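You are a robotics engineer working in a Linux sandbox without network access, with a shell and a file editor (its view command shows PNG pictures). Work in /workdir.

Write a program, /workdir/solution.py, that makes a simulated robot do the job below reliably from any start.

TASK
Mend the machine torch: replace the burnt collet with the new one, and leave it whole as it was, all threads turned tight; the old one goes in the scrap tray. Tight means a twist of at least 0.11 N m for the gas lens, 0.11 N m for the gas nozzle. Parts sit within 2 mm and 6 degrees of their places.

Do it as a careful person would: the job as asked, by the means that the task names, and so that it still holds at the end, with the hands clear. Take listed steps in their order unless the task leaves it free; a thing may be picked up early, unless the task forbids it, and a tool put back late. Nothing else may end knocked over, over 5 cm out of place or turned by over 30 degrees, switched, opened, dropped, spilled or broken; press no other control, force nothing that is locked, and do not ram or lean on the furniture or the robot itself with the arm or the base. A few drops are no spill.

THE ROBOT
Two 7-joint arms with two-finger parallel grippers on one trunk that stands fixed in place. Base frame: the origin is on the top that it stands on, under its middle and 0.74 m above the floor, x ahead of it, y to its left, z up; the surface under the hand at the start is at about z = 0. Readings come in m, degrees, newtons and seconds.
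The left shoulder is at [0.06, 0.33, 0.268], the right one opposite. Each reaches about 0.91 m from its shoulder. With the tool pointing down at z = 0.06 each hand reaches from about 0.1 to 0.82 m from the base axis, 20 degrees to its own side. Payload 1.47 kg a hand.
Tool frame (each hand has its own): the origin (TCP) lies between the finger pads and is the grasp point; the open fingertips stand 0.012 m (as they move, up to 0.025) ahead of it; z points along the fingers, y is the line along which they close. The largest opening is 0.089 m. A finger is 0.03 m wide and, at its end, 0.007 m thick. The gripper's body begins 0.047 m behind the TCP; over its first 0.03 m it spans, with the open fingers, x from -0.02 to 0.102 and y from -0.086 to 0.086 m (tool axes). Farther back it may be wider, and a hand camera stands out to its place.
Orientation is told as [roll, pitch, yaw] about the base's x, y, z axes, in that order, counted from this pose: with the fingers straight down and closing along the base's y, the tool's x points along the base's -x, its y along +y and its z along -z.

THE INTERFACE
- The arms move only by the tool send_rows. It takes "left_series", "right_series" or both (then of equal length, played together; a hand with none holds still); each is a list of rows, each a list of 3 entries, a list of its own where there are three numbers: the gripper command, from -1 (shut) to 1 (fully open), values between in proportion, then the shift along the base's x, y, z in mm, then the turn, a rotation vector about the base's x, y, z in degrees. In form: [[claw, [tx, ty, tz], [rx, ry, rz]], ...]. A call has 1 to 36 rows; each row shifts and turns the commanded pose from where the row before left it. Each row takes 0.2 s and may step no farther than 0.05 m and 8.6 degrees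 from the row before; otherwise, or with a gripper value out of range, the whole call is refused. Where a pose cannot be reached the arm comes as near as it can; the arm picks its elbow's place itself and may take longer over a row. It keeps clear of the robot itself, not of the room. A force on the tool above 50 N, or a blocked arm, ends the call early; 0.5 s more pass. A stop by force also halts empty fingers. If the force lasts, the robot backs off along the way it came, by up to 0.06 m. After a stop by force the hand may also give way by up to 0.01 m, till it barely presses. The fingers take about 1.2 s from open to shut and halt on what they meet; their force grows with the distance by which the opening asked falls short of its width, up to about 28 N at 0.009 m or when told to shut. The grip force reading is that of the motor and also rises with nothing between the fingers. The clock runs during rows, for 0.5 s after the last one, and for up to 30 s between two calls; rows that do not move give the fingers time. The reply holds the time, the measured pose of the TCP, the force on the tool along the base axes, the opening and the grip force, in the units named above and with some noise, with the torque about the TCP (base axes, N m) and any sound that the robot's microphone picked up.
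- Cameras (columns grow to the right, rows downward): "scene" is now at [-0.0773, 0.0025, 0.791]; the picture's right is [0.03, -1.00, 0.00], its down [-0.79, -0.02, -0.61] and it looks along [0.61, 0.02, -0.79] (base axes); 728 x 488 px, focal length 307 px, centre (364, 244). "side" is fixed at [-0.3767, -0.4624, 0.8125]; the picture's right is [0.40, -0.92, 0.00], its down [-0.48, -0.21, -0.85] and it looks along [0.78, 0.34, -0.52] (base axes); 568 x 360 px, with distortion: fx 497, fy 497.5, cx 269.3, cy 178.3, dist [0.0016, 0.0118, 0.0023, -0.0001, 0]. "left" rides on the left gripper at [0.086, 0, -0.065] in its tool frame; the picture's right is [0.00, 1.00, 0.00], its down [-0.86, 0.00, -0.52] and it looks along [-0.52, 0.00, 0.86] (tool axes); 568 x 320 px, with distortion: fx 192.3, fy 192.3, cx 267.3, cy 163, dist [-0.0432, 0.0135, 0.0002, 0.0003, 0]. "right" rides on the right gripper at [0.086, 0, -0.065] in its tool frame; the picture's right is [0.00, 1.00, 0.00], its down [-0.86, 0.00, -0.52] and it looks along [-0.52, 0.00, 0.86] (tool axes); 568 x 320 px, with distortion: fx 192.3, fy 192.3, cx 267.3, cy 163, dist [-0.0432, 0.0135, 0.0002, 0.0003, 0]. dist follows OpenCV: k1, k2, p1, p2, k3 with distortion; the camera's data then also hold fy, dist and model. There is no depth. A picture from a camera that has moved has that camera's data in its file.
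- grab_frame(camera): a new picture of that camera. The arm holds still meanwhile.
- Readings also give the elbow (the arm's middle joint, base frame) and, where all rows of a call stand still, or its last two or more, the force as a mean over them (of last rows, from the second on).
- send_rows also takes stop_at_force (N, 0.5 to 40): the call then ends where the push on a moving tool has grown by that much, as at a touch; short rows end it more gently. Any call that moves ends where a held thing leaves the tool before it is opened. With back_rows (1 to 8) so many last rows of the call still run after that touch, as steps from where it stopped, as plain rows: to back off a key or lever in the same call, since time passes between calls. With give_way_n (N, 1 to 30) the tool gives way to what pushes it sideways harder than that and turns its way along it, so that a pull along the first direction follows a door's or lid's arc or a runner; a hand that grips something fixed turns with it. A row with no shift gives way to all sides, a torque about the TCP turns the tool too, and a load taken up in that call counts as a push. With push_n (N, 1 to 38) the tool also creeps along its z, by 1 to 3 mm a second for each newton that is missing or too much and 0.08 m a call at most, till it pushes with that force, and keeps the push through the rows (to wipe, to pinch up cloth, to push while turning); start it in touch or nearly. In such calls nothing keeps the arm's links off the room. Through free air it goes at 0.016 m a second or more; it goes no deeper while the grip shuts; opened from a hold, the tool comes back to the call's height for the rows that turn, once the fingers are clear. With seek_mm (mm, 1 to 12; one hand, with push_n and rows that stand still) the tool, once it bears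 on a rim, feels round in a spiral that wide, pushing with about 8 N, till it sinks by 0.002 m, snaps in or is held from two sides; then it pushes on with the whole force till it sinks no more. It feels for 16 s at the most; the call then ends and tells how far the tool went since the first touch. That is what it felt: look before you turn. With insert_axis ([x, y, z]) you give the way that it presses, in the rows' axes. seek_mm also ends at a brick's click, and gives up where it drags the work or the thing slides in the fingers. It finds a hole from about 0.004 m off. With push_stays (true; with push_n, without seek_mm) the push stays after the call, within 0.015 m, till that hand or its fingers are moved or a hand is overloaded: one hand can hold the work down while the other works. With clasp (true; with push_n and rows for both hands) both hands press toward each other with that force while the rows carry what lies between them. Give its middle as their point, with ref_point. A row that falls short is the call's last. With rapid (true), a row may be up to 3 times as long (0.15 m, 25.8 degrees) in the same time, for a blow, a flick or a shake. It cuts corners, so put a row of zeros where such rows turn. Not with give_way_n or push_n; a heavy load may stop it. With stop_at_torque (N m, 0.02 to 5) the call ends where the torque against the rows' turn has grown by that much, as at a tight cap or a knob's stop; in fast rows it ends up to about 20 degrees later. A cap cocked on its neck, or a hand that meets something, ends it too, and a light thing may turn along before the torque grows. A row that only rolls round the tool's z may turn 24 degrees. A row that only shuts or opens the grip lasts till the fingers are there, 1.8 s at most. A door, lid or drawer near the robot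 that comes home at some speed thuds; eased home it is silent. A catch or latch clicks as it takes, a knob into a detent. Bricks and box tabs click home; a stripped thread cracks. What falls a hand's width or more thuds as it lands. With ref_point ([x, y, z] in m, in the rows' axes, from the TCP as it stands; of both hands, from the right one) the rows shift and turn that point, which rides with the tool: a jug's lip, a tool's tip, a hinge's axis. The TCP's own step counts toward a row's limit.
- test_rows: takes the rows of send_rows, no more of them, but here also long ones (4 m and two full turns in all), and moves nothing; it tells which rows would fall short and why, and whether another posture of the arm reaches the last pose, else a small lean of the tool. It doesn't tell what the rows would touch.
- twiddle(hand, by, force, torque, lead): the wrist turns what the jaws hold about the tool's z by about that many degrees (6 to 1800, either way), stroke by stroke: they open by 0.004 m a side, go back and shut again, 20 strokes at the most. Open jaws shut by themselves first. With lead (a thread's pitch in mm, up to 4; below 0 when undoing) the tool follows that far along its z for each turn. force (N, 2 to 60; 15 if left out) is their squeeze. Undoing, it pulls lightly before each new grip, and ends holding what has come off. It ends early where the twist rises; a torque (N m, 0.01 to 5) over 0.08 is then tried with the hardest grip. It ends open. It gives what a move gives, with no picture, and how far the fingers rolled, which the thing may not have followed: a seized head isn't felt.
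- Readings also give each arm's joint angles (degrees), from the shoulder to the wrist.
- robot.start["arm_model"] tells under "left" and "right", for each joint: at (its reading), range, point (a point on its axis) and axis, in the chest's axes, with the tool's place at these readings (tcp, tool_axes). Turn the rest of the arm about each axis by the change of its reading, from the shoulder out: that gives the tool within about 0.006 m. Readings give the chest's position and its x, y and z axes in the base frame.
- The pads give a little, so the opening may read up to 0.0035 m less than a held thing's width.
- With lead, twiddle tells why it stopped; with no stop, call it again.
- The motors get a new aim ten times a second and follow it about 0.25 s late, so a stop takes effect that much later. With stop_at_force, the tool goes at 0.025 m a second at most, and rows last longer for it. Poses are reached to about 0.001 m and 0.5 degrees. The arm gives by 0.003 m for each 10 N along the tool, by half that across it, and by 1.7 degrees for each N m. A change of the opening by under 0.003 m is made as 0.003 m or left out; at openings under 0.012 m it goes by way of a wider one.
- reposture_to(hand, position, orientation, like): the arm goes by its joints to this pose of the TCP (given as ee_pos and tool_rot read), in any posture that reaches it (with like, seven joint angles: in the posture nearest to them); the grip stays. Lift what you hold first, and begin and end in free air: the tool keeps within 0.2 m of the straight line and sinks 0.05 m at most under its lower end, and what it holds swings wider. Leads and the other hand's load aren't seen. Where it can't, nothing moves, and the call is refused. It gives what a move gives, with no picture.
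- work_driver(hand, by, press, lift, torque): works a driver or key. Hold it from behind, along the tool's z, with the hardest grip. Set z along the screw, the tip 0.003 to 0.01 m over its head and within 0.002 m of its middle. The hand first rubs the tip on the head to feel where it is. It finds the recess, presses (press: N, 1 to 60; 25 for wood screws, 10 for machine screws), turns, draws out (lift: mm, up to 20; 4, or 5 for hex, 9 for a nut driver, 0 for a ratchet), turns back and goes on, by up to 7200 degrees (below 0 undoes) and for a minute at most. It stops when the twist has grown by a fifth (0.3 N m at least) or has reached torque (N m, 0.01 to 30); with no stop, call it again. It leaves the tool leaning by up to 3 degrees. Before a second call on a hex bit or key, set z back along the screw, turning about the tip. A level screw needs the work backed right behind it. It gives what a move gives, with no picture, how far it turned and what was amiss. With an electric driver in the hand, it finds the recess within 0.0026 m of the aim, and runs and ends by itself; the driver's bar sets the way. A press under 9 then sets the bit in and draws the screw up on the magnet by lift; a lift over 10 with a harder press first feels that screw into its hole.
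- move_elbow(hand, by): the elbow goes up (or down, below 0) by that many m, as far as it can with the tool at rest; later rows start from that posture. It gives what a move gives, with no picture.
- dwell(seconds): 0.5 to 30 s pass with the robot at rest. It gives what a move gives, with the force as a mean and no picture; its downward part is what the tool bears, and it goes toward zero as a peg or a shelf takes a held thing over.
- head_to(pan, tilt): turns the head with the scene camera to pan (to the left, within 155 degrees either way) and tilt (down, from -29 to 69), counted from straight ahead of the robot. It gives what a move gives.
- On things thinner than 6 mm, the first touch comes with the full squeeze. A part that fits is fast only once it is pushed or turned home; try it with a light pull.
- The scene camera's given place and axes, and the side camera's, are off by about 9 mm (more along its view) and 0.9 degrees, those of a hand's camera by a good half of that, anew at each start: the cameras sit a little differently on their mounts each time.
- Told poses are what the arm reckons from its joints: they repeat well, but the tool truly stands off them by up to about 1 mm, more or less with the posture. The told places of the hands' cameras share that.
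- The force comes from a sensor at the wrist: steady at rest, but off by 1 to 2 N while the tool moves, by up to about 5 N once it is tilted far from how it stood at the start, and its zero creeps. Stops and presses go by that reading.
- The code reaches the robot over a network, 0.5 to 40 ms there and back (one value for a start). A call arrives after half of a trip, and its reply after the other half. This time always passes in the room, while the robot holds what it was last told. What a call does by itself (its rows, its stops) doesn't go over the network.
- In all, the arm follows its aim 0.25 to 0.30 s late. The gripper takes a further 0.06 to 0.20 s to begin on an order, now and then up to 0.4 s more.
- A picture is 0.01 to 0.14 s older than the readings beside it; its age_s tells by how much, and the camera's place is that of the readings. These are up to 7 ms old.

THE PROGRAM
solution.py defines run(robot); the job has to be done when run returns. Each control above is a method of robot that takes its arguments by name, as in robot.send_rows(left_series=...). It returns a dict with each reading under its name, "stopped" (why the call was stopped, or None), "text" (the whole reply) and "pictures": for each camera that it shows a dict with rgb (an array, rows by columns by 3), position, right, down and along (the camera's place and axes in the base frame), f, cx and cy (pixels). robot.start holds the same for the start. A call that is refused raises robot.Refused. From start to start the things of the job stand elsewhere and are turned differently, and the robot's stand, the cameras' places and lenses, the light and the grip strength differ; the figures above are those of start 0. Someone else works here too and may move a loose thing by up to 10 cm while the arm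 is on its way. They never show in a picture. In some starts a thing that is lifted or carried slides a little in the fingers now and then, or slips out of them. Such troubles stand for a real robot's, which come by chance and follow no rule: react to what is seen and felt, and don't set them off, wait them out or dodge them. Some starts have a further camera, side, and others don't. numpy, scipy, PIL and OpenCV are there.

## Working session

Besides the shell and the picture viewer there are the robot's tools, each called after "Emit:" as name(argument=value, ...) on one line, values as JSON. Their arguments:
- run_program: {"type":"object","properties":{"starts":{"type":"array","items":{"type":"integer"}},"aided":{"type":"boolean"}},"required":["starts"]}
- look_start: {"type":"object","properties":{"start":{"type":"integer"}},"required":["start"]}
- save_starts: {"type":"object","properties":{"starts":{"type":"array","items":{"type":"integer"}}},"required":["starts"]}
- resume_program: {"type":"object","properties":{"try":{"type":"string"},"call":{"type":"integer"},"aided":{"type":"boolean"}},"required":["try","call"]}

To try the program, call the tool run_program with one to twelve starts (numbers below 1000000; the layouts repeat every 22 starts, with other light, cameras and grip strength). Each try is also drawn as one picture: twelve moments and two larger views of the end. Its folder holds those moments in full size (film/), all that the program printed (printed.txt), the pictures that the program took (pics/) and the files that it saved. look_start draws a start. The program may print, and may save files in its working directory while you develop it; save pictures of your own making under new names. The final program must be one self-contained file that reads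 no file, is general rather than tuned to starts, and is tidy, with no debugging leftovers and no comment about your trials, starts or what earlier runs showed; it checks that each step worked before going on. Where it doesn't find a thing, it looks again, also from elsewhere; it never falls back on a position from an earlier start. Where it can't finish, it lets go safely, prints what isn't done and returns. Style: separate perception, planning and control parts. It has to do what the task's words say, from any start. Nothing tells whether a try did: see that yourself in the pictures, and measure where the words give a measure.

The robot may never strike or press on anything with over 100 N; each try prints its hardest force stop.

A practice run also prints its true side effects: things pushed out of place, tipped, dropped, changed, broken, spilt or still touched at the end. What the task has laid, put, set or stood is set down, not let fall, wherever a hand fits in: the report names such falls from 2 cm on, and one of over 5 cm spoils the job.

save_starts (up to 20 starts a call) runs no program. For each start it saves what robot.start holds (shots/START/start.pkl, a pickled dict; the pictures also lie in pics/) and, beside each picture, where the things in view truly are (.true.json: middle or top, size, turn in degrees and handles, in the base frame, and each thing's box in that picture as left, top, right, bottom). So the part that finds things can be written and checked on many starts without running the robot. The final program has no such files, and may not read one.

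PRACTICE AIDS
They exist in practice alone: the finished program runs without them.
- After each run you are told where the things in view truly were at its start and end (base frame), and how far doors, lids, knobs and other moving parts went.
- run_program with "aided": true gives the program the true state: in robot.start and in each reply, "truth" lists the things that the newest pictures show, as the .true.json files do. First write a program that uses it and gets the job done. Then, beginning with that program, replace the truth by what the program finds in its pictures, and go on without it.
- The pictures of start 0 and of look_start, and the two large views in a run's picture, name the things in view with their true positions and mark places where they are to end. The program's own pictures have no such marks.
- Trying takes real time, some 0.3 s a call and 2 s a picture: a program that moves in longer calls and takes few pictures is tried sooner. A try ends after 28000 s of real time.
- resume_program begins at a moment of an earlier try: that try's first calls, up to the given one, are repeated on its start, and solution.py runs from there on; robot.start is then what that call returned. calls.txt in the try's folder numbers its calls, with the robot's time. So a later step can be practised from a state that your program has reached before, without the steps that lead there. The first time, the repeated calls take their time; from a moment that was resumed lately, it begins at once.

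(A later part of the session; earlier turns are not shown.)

```bash
cd /workdir && ls runs | tail -30 && cat dev/ev.sh && dev/ev.sh 044_start146857 "." 80 200
```

```text
042_start520027
042_start698801
042_start707763
042_start959086
042_start967489
042_start999100
043_start123118
043_start236278
043_start236957
043_start278621
043_start291269
043_start38820
043_start503844
043_start544882
043_start556009
043_start630547
043_start676972
043_start903559
044_start131919
044_start146857
044_start149654
044_start235258
044_start272165
044_start341697
044_start374514
044_start652667
044_start679470
044_start879726
044_start895516
044_start931346
#!/bin/bash
# ev.sh run from-pattern n : events only
grep -A2000 -m1 -E "$2" /workdir/runs/$1/log.txt | grep -E "DROP|Trying|Stopped|While|\*|MOVED|heard|Done|stopped|out of reach|shut_on|/open" | sed -E 's/ j \[[^]]*\]//; s/\((right|left) hand\): the force on the tool changed by as much as was asked.*/TOUCH/; s#/follow/send2?##; s#/send2##; s/ e \[[^]]*\]//; s/ Tz [-0-9.]*//; s/ cpu.*//' | head -${3:-60} | cut -c1-${4:-175}
   * find_loose True leaflet at [ 0.7541  0.2124 -0.    ] yaw 12.6 lean 0.0
   * find_torch None torch at [ 0.596  -0.0784  0.    ] yaw 0.0 lean 0.0 ERR [-4.  -3.4]
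   * calibrate True torch at [ 0.5985 -0.0741  0.    ] yaw -0.4 lean 0.0 ERR [-1.5  0.9]
   * find_loose True leaflet at [0.7567 0.2179 0.    ] yaw 12.9 lean 0.0 ERR [-0.3 -1.1 -0.5] tyaw 13.0 ttilt 0
   * find_loose True scrap tray at [ 0.3886  0.0512 -0.    ] yaw -0.3 lean 0.0 ERR [-1.4  1.2 -0.5] tyaw 0.0 ttilt 0
   * find_loose True spares holder at [ 0.4083 -0.0678  0.    ] yaw -0.4 lean 0.0 ERR [-1.7  2.2  0. ] tyaw 0.0 ttilt 0
   * find_loose True slotted block at [ 0.3966 -0.224  -0.    ] yaw 8.4 lean 0.0 ERR [-3.4  1.  -0. ] tyaw 9.0 ttilt 0
   * find_loose True new collet at [ 0.3218 -0.142   0.    ] yaw 0.0 lean 0.0 ERR [-2.2  3.  -0.5] tyaw -155.0 ttilt 0
      r pick/approach/open 1 t 49.6 p [0.5963, -0.0783, 0.2298] r [-0.1, 0.3, -49.5] F [-0.2, -0.3, -0.1] w 0.0559 
   * refine True torch at [ 0.5985 -0.0734  0.    ] yaw -0.5 lean 0.0 ERR [-1.5  1.6]
      r transfer/pick/shut_on 1 t 60.8 p [0.6454, -0.074, 0.1193] r [-0.2, -0.1, 179.5] F [-0.4, -0.6, 0.2] w 0.0359 
   * check_grip None wire guide at [ 0.5971 -0.2326  0.0821] yaw -0.0 lean 0.1 ERR [-0.5  1.3 -0. ] tyaw 0.0 ttilt 0
      r lower/feel/follow 10 t 72.8 p [0.5964, -0.2337, 0.0346] r [-0.2, 0.1, 179.9] F [0.0, -0.2, 0.3] w 0.0359 stopped in row 6 TOUCH
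      r transfer/put/open 1 t 73.9 p [0.5954, -0.2337, 0.0345] r [-0.2, 0.1, 179.9] F [-0.3, -0.2, 0.1] w 0.0556 
Done: take the wire guide off.
      r pick/approach/open 1 t 76.2 p [0.5953, -0.2339, 0.1063] r [-0.1, 0.1, 179.9] F [-0.3, -0.2, 0.2] w 0.0556 
   * refine True torch at [ 0.5983 -0.074   0.    ] yaw -0.6 lean 0.0 ERR [-1.7  1. ]
      r transfer/pick/shut_on 1 t 84.8 p [0.5984, -0.0748, 0.1271] r [0.1, 0.1, -150.4] F [0.8, -2.3, 0.7] w 0.0359 
      r unscrew/rewind/open 1 t 89.2 p [0.6001, -0.075, 0.1273] r [0.1, -0.2, -44.7] F [-0.6, -0.3, 0.0] w 0.05 
      r unscrew/rewind/shut_on 1 t 94.3 p [0.599, -0.0744, 0.1271] r [-0.3, -0.2, 95.4] F [2.4, 0.0, 0.1] w 0.0351 
      r unscrew/rewind/open 1 t 99.3 p [0.5981, -0.0739, 0.1275] r [0.0, 0.0, -44.6] F [-0.6, -0.3, -0.1] w 0.0505 
      r unscrew/rewind/shut_on 1 t 104.4 p [0.5991, -0.0737, 0.1276] r [-0.2, -0.2, 95.4] F [2.1, -0.2, 0.1] w 0.0356 
      r unscrew/rewind/open 1 t 109.8 p [0.5997, -0.0748, 0.1285] r [-0.1, 0.2, -44.2] F [-0.7, -0.3, 0.0] w 0.0497 
      r unscrew/rewind/shut_on 1 t 114.9 p [0.599, -0.074, 0.1291] r [-0.2, -0.1, 95.2] F [2.1, 0.6, 0.0] w 0.0359 
      r unscrew/rewind/open 1 t 119.8 p [0.5981, -0.0737, 0.13] r [-0.2, 0.1, -44.9] F [-0.7, -0.4, 0.0] w 0.05 
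      r unscrew/rewind/shut_on 1 t 124.9 p [0.599, -0.0736, 0.1298] r [-0.1, 0.2, 95.8] F [2.0, 0.4, 0.0] w 0.0351 
      r unscrew/rewind/open 1 t 130.3 p [0.5996, -0.0747, 0.1307] r [-0.2, 0.0, -44.5] F [-0.8, -0.2, -0.3] w 0.0505 
      r unscrew/rewind/shut_on 1 t 135.4 p [0.599, -0.0735, 0.1307] r [-0.1, 0.1, 95.1] F [1.7, -0.3, -0.2] w 0.0356 
   * check_grip None gas nozzle at [ 0.1972 -0.0697  0.0819] yaw 30.1 lean 0.2 ERR [-0.7  0.3 -0.1] tyaw 51.0 ttilt 0
      r lower/feel/follow 10 t 156.2 p [0.1982, -0.0699, 0.0359] r [-0.2, 0.0, -119.8] F [-0.8, -0.5, 0.3] w 0.0356 stopped in row 6 TOUCH
      r transfer/put/open 1 t 157.4 p [0.1982, -0.0699, 0.0358] r [-0.2, 0.0, -119.8] F [-0.5, -0.2, -0.3] w 0.0556 
Done: unscrew the gas nozzle.
      r pick/approach/open 1 t 159.7 p [0.198, -0.0701, 0.0906] r [-0.2, 0.1, -119.8] F [-0.6, -0.3, -0.3] w 0.0416 
   * refine True torch at [ 0.599  -0.0739  0.    ] yaw -0.5 lean 0.0 ERR [-1.   1.1]
      r transfer/pick/shut_on 1 t 168.3 p [0.599, -0.0744, 0.1292] r [0.0, 0.1, -150.4] F [0.5, -1.9, -0.1] w 0.0224 
      r unscrew/rewind/open 1 t 171.8 p [0.5985, -0.0735, 0.1296] r [-0.2, 0.2, -44.5] F [-0.6, -0.3, 0.0] w 0.0359 
      r unscrew/rewind/shut_on 1 t 177.0 p [0.5992, -0.0743, 0.1302] r [-0.3, 0.3, 95.5] F [1.8, 0.3, -0.1] w 0.0224 
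      r unscrew/rewind/open 1 t 181.9 p [0.5984, -0.0738, 0.1303] r [-0.1, -0.1, -44.6] F [-0.5, -0.4, -0.1] w 0.0365 
      r unscrew/rewind/shut_on 1 t 187.0 p [0.5995, -0.0738, 0.1311] r [-0.2, 0.2, 95.6] F [1.3, 0.1, -0.2] w 0.0224 
      r unscrew/rewind/open 1 t 192.0 p [0.599, -0.0738, 0.1322] r [-0.1, -0.1, -44.7] F [-0.5, -0.4, -0.1] w 0.0356 
      r unscrew/rewind/shut_on 1 t 197.1 p [0.5993, -0.0735, 0.1313] r [0.0, 0.1, 95.2] F [1.4, -0.1, -0.1] w 0.0216 
      r unscrew/rewind/open 1 t 202.0 p [0.5991, -0.0736, 0.1323] r [0.0, -0.1, -44.4] F [-0.6, -0.4, -0.2] w 0.0359 
      r unscrew/rewind/shut_on 1 t 207.1 p [0.5993, -0.0741, 0.1323] r [-0.2, 0.1, 95.6] F [1.9, 0.2, 0.0] w 0.0224 
      r unscrew/rewind/open 1 t 212.1 p [0.5987, -0.0736, 0.1332] r [-0.1, -0.1, -44.8] F [-0.6, -0.2, -0.1] w 0.0365 
      r unscrew/rewind/shut_on 1 t 217.2 p [0.5992, -0.0735, 0.1333] r [-0.3, 0.2, 95.4] F [1.7, 0.2, -0.2] w 0.0224 
   * check_grip None gas lens at [0.1997 0.0698 0.082 ] yaw 45.1 lean 0.2 ERR [-1.3 -0.2  0. ] tyaw 50.0 ttilt 0
      r lower/feel/follow 10 t 237.8 p [0.2003, 0.0691, 0.0305] r [-0.2, 0.1, -104.8] F [-0.4, 0.2, 0.2] w 0.0224 stopped in row 6 TOUCH
      r transfer/put/open 1 t 239.0 p [0.2003, 0.0691, 0.0304] r [-0.2, 0.1, -104.8] F [-0.6, -0.3, -0.2] w 0.0424 
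Done: unscrew the gas lens.
      r pick/approach/open 1 t 241.4 p [0.2004, 0.0687, 0.0623] r [-0.2, 0.1, -104.9] F [-0.6, -0.3, -0.3] w 0.0243 
   * refine True torch at [ 0.5994 -0.0738  0.    ] yaw -0.5 lean 0.0 ERR [-0.6  1.2]
      r transfer/pick/shut_on 1 t 250.6 p [0.5992, -0.0736, 0.149] r [-0.1, 0.0, -150.4] F [-0.7, -0.4, -0.1] w 0.0041 
   * check_grip None electrode at [ 0.4572 -0.0684  0.0816] yaw -0.4 lean 0.1 ERR [-0.8  0.6  0.1] tyaw 0.0 ttilt 0
   * refine True spares holder at [ 0.4083 -0.0694  0.    ] yaw -0.4 lean 0.0 ERR [-1.7  0.6  0. ] tyaw 0.0 ttilt 0
   * check_grip None electrode at [ 0.4581 -0.0693  0.0475] yaw -0.4 lean 0.1 ERR [-0.8  0.6  1. ] tyaw 0.0 ttilt 0
   * refine True spares holder at [ 0.4083 -0.069   0.    ] yaw -0.4 lean 0.0 ERR [-1.7  1.   0. ] tyaw 0.0 ttilt 0
      r insert/feel/follow 9 t 266.2 p [0.4594, -0.069, 0.0707] r [-0.1, 0.1, -150.4] F [0.5, -0.1, 0.1] w 0.0041 stopped in row 7 TOUCH
      r transfer/put/open 1 t 267.4 p [0.4585, -0.069, 0.0705] r [-0.1, 0.1, -150.4] F [-0.8, -0.4, 0.0] w 0.024 
Done: pull the electrode out.
      r pick/approach/open 1 t 270.0 p [0.4587, -0.0697, 0.1094] r [-0.1, 0.1, -150.4] F [-0.6, -0.3, -0.2] w 0.0327 
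   * refine True torch at [ 0.5987 -0.074   0.    ] yaw -0.4 lean 0.0 ERR [-1.3  1. ]
      r transfer/pick/shut_on 1 t 276.6 p [0.5984, -0.0743, 0.1327] r [0.0, 0.1, -150.5] F [0.2, -1.9, 0.2] w 0.0124 
   * check_grip None burnt collet at [0.3876 0.0517 0.0814] yaw 60.0 lean 0.1 ERR [-1.4  0.7 -0.1] tyaw 71.0 ttilt 0
   * refine True scrap tray at [ 0.3886  0.0497 -0.    ] yaw -0.2 lean 0.0 ERR [-1.4 -0.3 -0.5] tyaw 0.0 ttilt 0
      r lower/feel/follow 10 t 288.9 p [0.3892, 0.049, 0.0507] r [-0.1, 0.1, -90.0] F [-0.7, -0.1, 0.4] w 0.0124 stopped in row 6 TOUCH
      r transfer/put/open 1 t 290.2 p [0.3892, 0.049, 0.0506] r [-0.1, 0.1, -90.0] F [-0.9, -0.1, -0.2] w 0.0324 
Done: put the burnt collet in the scrap tray.
      r pick/approach/open 1 t 292.1 p [0.3889, 0.0487, 0.0713] r [-0.1, 0.1, -90.0] F [-0.8, -0.1, -0.3] w 0.0324 
   * refine True new collet at [ 0.3227 -0.144   0.    ] yaw 0.0 lean 0.0 ERR [-1.3  1.  -0.5] tyaw -155.0 ttilt 0
      r transfer/pick/shut_on 1 t 299.3 p [0.3225, -0.1441, 0.0469] r [-0.1, 0.1, -90.0] F [-0.7, -0.4, -0.2] w 0.0119 
      r travel/go/follow 17 t 305.1 p [0.5967, -0.0742, 0.1771] r [-0.1, 0.0, -149.9] F [-0.9, -0.3, -0.2] w 0.0 heard: thud | stopped in row 15 (right hand): the held thing left the tool; the command
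Trying again, since the new collet has left the fingers.
      r transfer/free_hand/open 1 t 306.2 p [0.5968, -0.0745, 0.1771] r [-0.1, 0.0, -150.0] F [-0.8, -0.1, -0.2] w 0.0119 
   * find_part False new collet
   * find_part False new collet
   * find_part False new collet
   * find_part False new collet
   * KNOCK leaflet at [0.7567 0.2179 0.    ] yaw 12.9 lean 0.0 ERR [-0.3 -1.1 -0.5] tyaw 13.0 ttilt 0 -> leaflet at [0.7553 0.2186 0.    ] yaw 12.3 lean 0.0 ERR [-1.7 -0.4 -0.5] tyaw 13.0 ttilt 0
   * find_part False new collet
   * find_part False new collet
```

```bash
cd /workdir && cat src/i_job*
```

```text
# ----------------------------------------------------------------------------
# The job
# ----------------------------------------------------------------------------

TIGHT = 0.11            # N m
FIRM = 2.2 * TIGHT      # the twist aimed at
STROKE = 220.0          # of the wrist, for each grip on a threaded part
SAFE_HEIGHT = 0.082     # over everything loose, wherever someone may have put it
SLIDE_ROOM = 0.018      # under a carried part, in case it slides down in the fingers
INSERTION_OFFSETS = (0, 0, 0.0012, -0.0012, 0.0024, -0.0024)     # toward the camera, which is what it judges worst
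SEARCH_RINGS = ((0, 1), (0.17, 6), (0.34, 8))     # radius, number of places
ROUND_OF_VIEWS = ((-105, 0.23), (-50, 0.19), (0, 0.25), (50, 0.19), (105, 0.23))     # swing, height


class Job:
    def __init__(self, robot):
        start, self.world = robot.start, World()
        shoulders = {side: np.add(start["chest position"], start["arm_model"][side]["point"][0])
                     for side in ("left", "right")}
        self.arms = [Arm(robot, side, Planner(side, shoulders, self.world)) for side in shoulders]
        self.arm = self.main = None     # the arm at work, and the one that suits the torch best
        self.eyes = Eyes(robot, self.world, self.arms)
        self.reached = []       # where a hand has reached for the part being moved, without getting hold of it
        self.steps = [(GUIDE, self.bench, "take the wire guide off"),
                      (NOZZLE, self.bench, "unscrew the gas nozzle"),
                      (LENS, self.bench, "unscrew the gas lens"),
                      (ELECTRODE, self.holder, "pull the electrode out"),
                      (OLD_COLLET, self.tray, "put the burnt collet in the scrap tray"),
                      (NEW_COLLET, self.seat, "fit the new collet"),
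                      (ELECTRODE, self.seat, "fit the electrode"),
                      (LENS, self.seat, "screw the gas lens on"),
                      (NOZZLE, self.seat, "screw the gas nozzle on"),
                      (GUIDE, self.seat, "fit the wire guide")]

    @property
    def planners(self):
        return [arm.planner for arm in sorted(self.arms, key=lambda arm: arm is not self.main)]

    def mend(self):
        try:
            self.survey()
        except Setback as setback:
            print(f"Looking about again, since {setback}.")
            self.survey()
        for part, destination, words in list(self.steps):
            try:
                self.transfer(part, destination)
            except Trouble as trouble:
                if part is not OLD_COLLET or self.arm.load or part in self.world.fitted():
                    raise
                print(f"Going on without the burnt collet, since {trouble}.")
            else:
                self.steps.remove((part, destination, words))
                print(f"Done: {words}.")

    def withdraw(self):
        """Sets down what is still in the hand, and takes the hand away from the work."""
        if self.arm is None:
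            return
        for action in (self.free_hand, self.drop_gently, self.rest):
            try:
                action()
            except (Trouble, Setback, self.arm.robot.Refused) as trouble:
                print(f"While withdrawing: {trouble}.")

    # Where parts go: each destination gives the poses that will do there

    def seat(self, part):
        return [self.world.seat(part)]

    def bench(self, part):
        return resting(part, self.main.planner.free_spot(part), [np.eye(3)])

    def holder(self, _):
        return [self.world.small_hole()]

    def tray(self, part):
        return resting(part, self.world[TRAY].place + GROUNDS[TRAY] * UP, [np.eye(3), *part.sides])

    def parking(self, part):
        return self.holder(part) if part is ELECTRODE else self.bench(part)

    def refuge(self, part):
        """Where the part in the hand can be set down as it is held."""
        planner = self.arm.planner
        options = [resting(part, planner.free_spot(part, roomy), attitudes)
                   for attitudes in ([np.eye(3)], part.sides) for roomy in (True, False)]
        if part is ELECTRODE:   # it can't stand, and it may be the holder's hole that the trouble was with
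            options = [*options[2:], self.holder(part)]
        return min(options, key=lambda berths: np.isinf(planner.placing(part, self.arm.grip, berths)[0]))

    # Looking about

    def survey(self):
        self.eyes.mounts.clear()
        for arm in self.arms:
            arm.move(arm.aim.raised(max(0.4 - arm.aim.place[2], 0)))
            arm.travel(arm.planner.rest_pose())
        self.eyes.find_torch()
        torch = self.world[TORCH].place
        self.main = min(self.arms, key=lambda arm: arm.planner.stretch(Pose(torch + 0.2 * UP, tool_axes(0))))
        views = [self.eyes.overview, *self.use(self.main)]
        if not self.eyes.find_loose(views[:1], LEAFLET, torch, 0.7):
            self.eyes.find_loose(self.look_round(0.15), LEAFLET, torch, 0.7)
        for thing in (TRAY, HOLDER, SLOTTED_BLOCK, NEW_COLLET):
            if not self.eyes.find_loose(views, thing, torch, 0.5) and thing is not SLOTTED_BLOCK:
                self.search(thing, torch)

    def use(self, arm):
        """Brings this arm to the work and the other to rest; returns the views that calibrate its camera."""
        if self.arm not in (None, arm):
            self.rest()
        self.arm, views = arm, []
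        while arm.side not in self.eyes.mounts:
            if len(views) > 2 * len(ROUND_OF_VIEWS):
                raise Trouble("the torch can't be made out from the hand")
            views += self.look_round(0.005 * len(views))
            self.eyes.calibrate(arm.side, views)
        return views

    def look_round(self, higher):
        """Views from over the torch in all directions."""
        arm, torch, views = self.arm, self.world[TORCH].place, []
        for swing, height in ROUND_OF_VIEWS:
            over = Pose(torch + (height + higher) * UP, tool_axes(arm.planner.bearing(torch) + swing))
            arm.travel(arm.planner.within_reach(over))
            views.append(self.eyes.hand(arm))
        return views

    def rest(self):
        self.arm.travel(self.arm.planner.rest_pose())

    def look_at(self, spot, height):
        """Views of a spot from up to three sides; the other arm takes them if it gets there much better."""
        arms = [self.arm] if self.arm.load else self.arms
        options = [(arm, arm.planner.viewpoints(spot, height, arm.opening)) for arm in arms]
        arm, tools = max(options, key=lambda option: len(option[1]) + 1.5 * (option[0] is self.arm))
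        views = []
        for tool in tools:
            self.use(arm)
            try:
                arm.travel(tool)
            except Slip:
                raise
            except Setback:
                continue
            views.append(self.eyes.hand(arm))
        return views

    def search(self, thing, near):
        """Looks for a thing from above, ever farther round where it was; for a part also from close by."""
        tried = []
        for radius, count in SEARCH_RINGS:
            for bearing in np.arange(count) * 360 / count:
                centre = Pose.level(*near[:2], 0, bearing)((radius, 0, 0))
                views = self.look_at(centre, 0.23)
                if not views:
                    continue
                if not isinstance(thing, Part):
                    if self.eyes.find_loose(views, thing, centre, 0.3, self.arm.held):
                        return
                    continue
                self.eyes.track(views[len(views) // 2])
                self.eyes.follow_knocks(views, thing, centre)
                for spot in self.eyes.leads(views, thing, centre):
                    if all(apart(spot, other) > 0.025 for other in tried):
                        tried.append(spot)
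                        if self.inspect(spot, thing):
                            return
        raise Trouble(f"the {thing.name} is nowhere to be seen")

    def inspect(self, spot, part):
        """Looks for the part at this spot from close by, and tells whether it is found."""
        views = self.look_at(spot, 0.11)
        if len(views) < 2:
            return False
        self.eyes.follow_knocks(views, part, spot)
        return self.eyes.find_part(views, part, spot, lambda pose: self.tries_at(part, pose) < 4)

    # Moving parts

    def transfer(self, part, destination):
        """Takes a part to its destination in as many stages as it needs. After a setback it finds the part anew."""
        unsure, fell = False, None
        for _ in range(12):
            try:
                if unsure:
                    self.free_hand()
                    self.search(part, self.world[part].place if part in self.world else fell)
                    if fell is None and self.may_stay(part, destination):
                        return
                stage = self.next_stage(part, destination)
                self.pick(part, stage)
                self.put(part, stage)
                if stage == destination:
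                    return
                unsure = not upright(self.world[part])  # once laid down, it may roll
            except Setback as setback:
                print(f"Trying again, since {setback}.")
                unsure, fell = True, setback.place if isinstance(setback, Slip) else fell
        raise Trouble(f"the {part.name} could not be moved")

    def tries_at(self, part, pose):
        return sum(np.linalg.norm(pose(part.middle) - place) < 0.01 for place in self.reached)

    def may_stay(self, part, destination):
        """Whether a part that is to come off the torch is where it is wanted."""
        pose, bearer = self.world[part], self.world.bearer(destination(part)[0].place)
        there = self.world.bearer(pose.place) is bearer and (upright(pose) or bearer is TRAY)
        return there and destination != self.seat

    def next_stage(self, part, destination):
        """A part goes to its seat only from a true stand, and one that is hard to take on is first moved elsewhere."""
        pose = self.world[part]
        if destination == self.seat and not self.world.socket(pose) and angle(pose.axes[:, 2], UP) > 2:
            destination = self.parking
        stop = stopover(self.planners, part, pose, destination(part))
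        return destination if stop is None else lambda _: [stop]

    def free_hand(self):
        """Sets down a part that is being carried, or lets go of one that is not, and rises clear."""
        arm, part = self.arm, self.arm.load
        if part and part not in self.world:
            self.put(part, self.refuge)
        elif part or arm.asked_opening == 0:
            arm.open(arm.opening + 0.012)
        arm.feel(arm.planner.within_reach(arm.aim.raised(0.05)), 10)

    def drop_gently(self):
        """As a last resort, lowers a part to the bench however it is held."""
        arm = self.arm
        if arm.load:
            arm.travel(Pose(arm.planner.free_spot(arm.load, roomy=True) + 0.16 * UP, arm.aim.axes))
            arm.feel(arm.aim.raised(-0.15), 2)
            arm.open(arm.opening + FINGER_ROOM)
            self.free_hand()

    def pick(self, part, destination):
        self.reached.append(self.world[part](part.middle))
        grasp = self.approach(part, destination)
        arm, pose = self.arm, self.world[part]
        leeway = 0.0 if upright(pose) else 0.003    # beside a lying part the fingers may meet the ground
        if arm.feel(grasp.raised(-leeway), 4) and (not leeway or arm.tool.place[2] > grasp.place[2] + leeway):
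            raise Setback(f"a finger has met something by the {part.name}")
        arm.shut_on(part, grip_on(part, pose, Pose(arm.tool.place, grasp.axes)))
        self.reached.clear()
        if part.thread and part in self.world.fitted():
            self.unscrew(part, grasp)
        if arm.feel(arm.aim.raised(max(rise(self.world, part, arm.aim * arm.grip), 0)), 8):
            raise Setback(f"the {part.name} has stuck")
        del self.world[part]
        arm.planner.failed.clear()
        arm.move(arm.planner.within_reach(arm.aim.raised(SLIDE_ROOM)))

    def approach(self, part, destination):
        """Brings an open hand just over the part; returns the pose for the grasp, as the part is seen from there."""
        for _ in range(4):
            planned = self.world[part]
            planner, grasp = best_grasp(self.planners, part, planned, destination(part))
            if grasp.tool is None or (self.tries_at(part, planned) > 3 and not self.world.socket(planned)):
                self.dislodge(part)
                raise Setback(f"the {part.name} had to be pushed into the open")
            arm = next(arm for arm in self.arms if arm.planner is planner)
            self.use(arm)
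            planner.failed.append(grasp.tool)   # till it has worked
            arm.open(grasp.opening)
            arm.travel(planner.within_reach(hovering(grasp.tool, max(part.top(planned) + 0.012, SAFE_HEIGHT))))
            view = self.eyes.hand(arm)
            if not self.eyes.track(view):
                break
            planner.failed.pop()
        else:
            raise Setback("things keep moving")
        socket = self.world.socket(planned)
        seen = self.eyes.refine([view], socket or part) if socket or angle(planned.axes[:, 2], UP) < 2 else True
        if part is ELECTRODE and socket is HOLDER:
            seen = self.eyes.measure_lean([view, *self.side_views()])
        if (not seen or self.eyes.misses(view, part)) and self.tries_at(part, planned) < 2:
            raise Setback(f"the {part.name} is not where it was")
        tool = self.world[part] * planned.inverse() * grasp.tool
        arm.move(hovering(tool, part.top(planned) + 0.008))
        return tool

    def dislodge(self, part):
        """Pushes a loose part that the fingers can't get round toward the open."""
        pose = self.world[part]
        arm, shove = min(((arm, arm.planner.shove(part, pose)) for arm in self.arms),
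                         key=lambda option: option[1].cost + 3 * (option[0] is not self.arm))
        if shove.tool is None or self.world.socket(pose):
            raise Trouble(f"no hand can take the {part.name} where it has to go")
        self.use(arm)
        arm.open(0.0)
        arm.travel(arm.planner.within_reach(hovering(shove.tool, SAFE_HEIGHT)))
        arm.move(shove.tool.raised(0.025))
        if arm.feel(shove.tool.raised(-0.003), 3):
            arm.move(arm.aim.raised(0.001))
        if arm.tool.place[2] < shove.tool.place[2] + 0.003:
            arm.feel(arm.aim.shifted(shove.shift), 8)
            self.world[part] = pose.shifted(0.7 * shove.shift)
            arm.move(arm.aim.shifted(0.003 * UP - 0.1 * shove.shift))
        arm.move(arm.planner.within_reach(arm.aim.raised(0.04)))

    def side_views(self):
        arm, views = self.arm, []
        for tool in [arm.planner.within_reach(arm.aim * Pose((0, aside, 0))) for aside in (-0.05, 0.05)]:
            if arm.planner.allows(tool, arm.opening):
                arm.travel(tool)
                views.append(self.eyes.hand(arm))
        return views

    def put(self, part, destination):
        arm = self.arm
        goal = self.carry(part, destination)
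        socket = self.world.socket(goal * arm.grip)
        if socket:
            goal = self.insert(part, goal, socket)
        else:
            self.lower(part, goal, 0.025 if destination == self.refuge else 0.008)
        self.world[part] = goal * arm.grip
        if part.thread and socket:
            self.screw_on(part, goal)
        arm.open(arm.opening + FINGER_ROOM)
        if tilt_of(arm.aim) > 25:
            arm.move(arm.planner.within_reach(arm.aim * Pose((0, 0, -0.035))))
        arm.move(arm.planner.within_reach(hovering(arm.aim, part.top(self.world[part]) + 0.012)))
        if upright(self.world[part]) and self.eyes.misses(self.eyes.hand(arm), part):
            raise Setback(f"the {part.name} is not where it was put")

    def carry(self, part, destination):
        """Brings the held part over its destination; returns the tool's pose that holds it there."""
        arm = self.arm
        for _ in range(4):
            cost, goal = arm.planner.placing(part, arm.grip, destination(part))
            if np.isinf(cost):
                raise Setback(f"the {part.name} can't be put down from this grasp")
            berth = goal * arm.grip
            height = max(rise(self.world, part, berth) + SLIDE_ROOM, SAFE_HEIGHT - part.bottom(berth))
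            arm.travel(arm.planner.within_reach(goal.raised(height)))
            view = self.eyes.hand(arm)
            if upright(berth):
                self.eyes.check_grip(arm, view)
            if self.eyes.track(view, arm.held):
                continue
            bearer = self.world.bearer(berth.place)
            if bearer is None:
                return berth * arm.grip.inverse()
            before = self.world[bearer]
            if self.eyes.refine([view], bearer, arm.held) or bearer is TORCH:
                return self.world[bearer] * before.inverse() * berth * arm.grip.inverse()
            self.search(bearer, before.place)
        raise Setback("things keep moving")

    def lower(self, part, goal, early):
        """Lowers the part till it bears, which may be so much `early`. A spot where it doesn't is shunned."""
        if self.arm.feel(goal.raised(early), 4) or not self.arm.feel(goal.raised(-0.010), 2, 0.002):
            for planner in self.planners:
                planner.fixtures.append((SNAG, Pose.level(*(goal * self.arm.grip)(part.middle)[:2])))
            raise Setback(f"the {part.name} has not met the ground where it should")

    def insert(self, part, goal, socket):
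        """Lowers the part home, or to the start of its thread; returns the tool's pose that holds it home."""
        arm, berth = self.arm, goal * self.arm.grip
        entry, rim = rise(self.world, part, berth), HOLE_DEPTH if socket is HOLDER else part.entry
        for attempt, aside in enumerate(INSERTION_OFFSETS):
            if attempt or socket is HOLDER:
                arm.move(goal.raised(entry + 0.010))
                view, before = self.eyes.hand(arm), self.world[socket]
                self.eyes.check_grip(arm, view, pressed=attempt > 0)
                self.eyes.refine([view], socket, arm.held)
                berth = self.world[socket] * before.inverse() * berth
                doubt = 1 + tilt_of(goal) / 60      # a tilted camera judges it worse still
                goal = (berth * arm.grip.inverse()).shifted(turn("z", goal.yaw) @ (doubt * aside, 0, 0))
            arm.move(goal.raised(entry + 0.006))
            on_rim = part is ELECTRODE and arm.feel(goal.raised(rim - 0.005), 2, 0.001)   # a harder touch tips it
            if not on_rim and not arm.feel(goal.raised(part.thread - 0.010), 3, 0.004):
                arm.move(goal.raised(entry))
                raise Setback(f"the {part.name} has met nothing")
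            if part is not ELECTRODE and arm.tool.place[2] - goal.place[2] - part.thread > 0.0018:
                arm.seek()
            short = arm.tool.place[2] - goal.place[2] - part.thread
            if short < 0.005:
                arm.grip = goal.raised(short).inverse() * berth
                return goal.raised(short)
            if on_rim:
                arm.grip = arm.tool.inverse() * (arm.tool * arm.grip).raised(rim - short)
                goal = berth * arm.grip.inverse()
            arm.move(arm.aim.raised(max(goal.place[2] + entry - arm.aim.place[2], 0.003)))
        raise Setback(f"the {part.name} has not gone home")

    # Threads

    def rewind(self, part, place, swing):
        """Lets go of a threaded part and takes it again with the wrist turned to this swing."""
        arm, grip = self.arm, self.arm.grip
        arm.open(part.span(grip.axes[1]) + 0.014)
        arm.roll(swing - arm.swing, 23)
        arm.move(Pose(place, tool_axes(arm.aim.yaw)))
        arm.shut_on(part, grip)

    def unscrew(self, part, grasp):
        arm, risen = self.arm, self.world[part].place[2] - part.seat[2]
        home = grasp.place - risen * UP
        for _ in range(12):
            stroke = STROKE / 2 - arm.swing
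            arm.roll(stroke, 15, THREAD_PITCH)
            risen += stroke * THREAD_PITCH / 360
            if risen > part.thread and not arm.resists_pull():
                return
            self.rewind(part, home + min(risen, part.thread) * UP, -STROKE / 2)
        raise Trouble(f"the {part.name} does not come off its thread")

    def screw_on(self, part, goal):
        """Turns the part till it bears well over the twist asked; a smaller margin does if the fingers slip."""
        arm, sunk, twists = self.arm, 0.0, []
        for _ in range(12):
            self.rewind(part, goal.place + max(part.thread - sunk, 0) * UP, STROKE / 2)
            before, near_seat = arm.swing, sunk > part.thread - 0.8 * THREAD_PITCH
            if arm.roll(-STROKE, 6.5 if near_seat else 12, THREAD_PITCH, stop_at_torque=0.07):
                twists.append(self.tighten())
            sunk += (before - arm.swing) * THREAD_PITCH / 360
            if max(twists, default=0) > (FIRM if len(twists) < 3 else 1.35 * TIGHT):
                if sunk < 0.6 * part.thread:
                    raise Setback(f"the {part.name} has jammed on its thread")
                return
        raise Setback(f"the {part.name} does not come tight")

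    def tighten(self):
        """Turns on by small steps; returns the highest twist that the part has borne over two of them."""
        arm, twists, borne = self.arm, [], 0.0
        while borne <= FIRM and len(twists) < 20 and arm.swing > -STROKE / 2 - 20:
            arm.roll(-2, 2)
            twists.append(arm.reading("wrist_torque")[2])
            if len(twists) > 1:
                borne = max(borne, min(twists[-2:]))
            if len(twists) > 3 and np.mean(twists[-4:]) < 0.04:
                break
        return borne


def run(robot):
    job = Job(robot)
    try:
        job.mend()
    except (Trouble, Setback, robot.Refused) as trouble:
        print(f"Stopped, since {trouble}.")
    job.withdraw()
    for *_, words in job.steps:
        print(f"Not done: {words}.")
```

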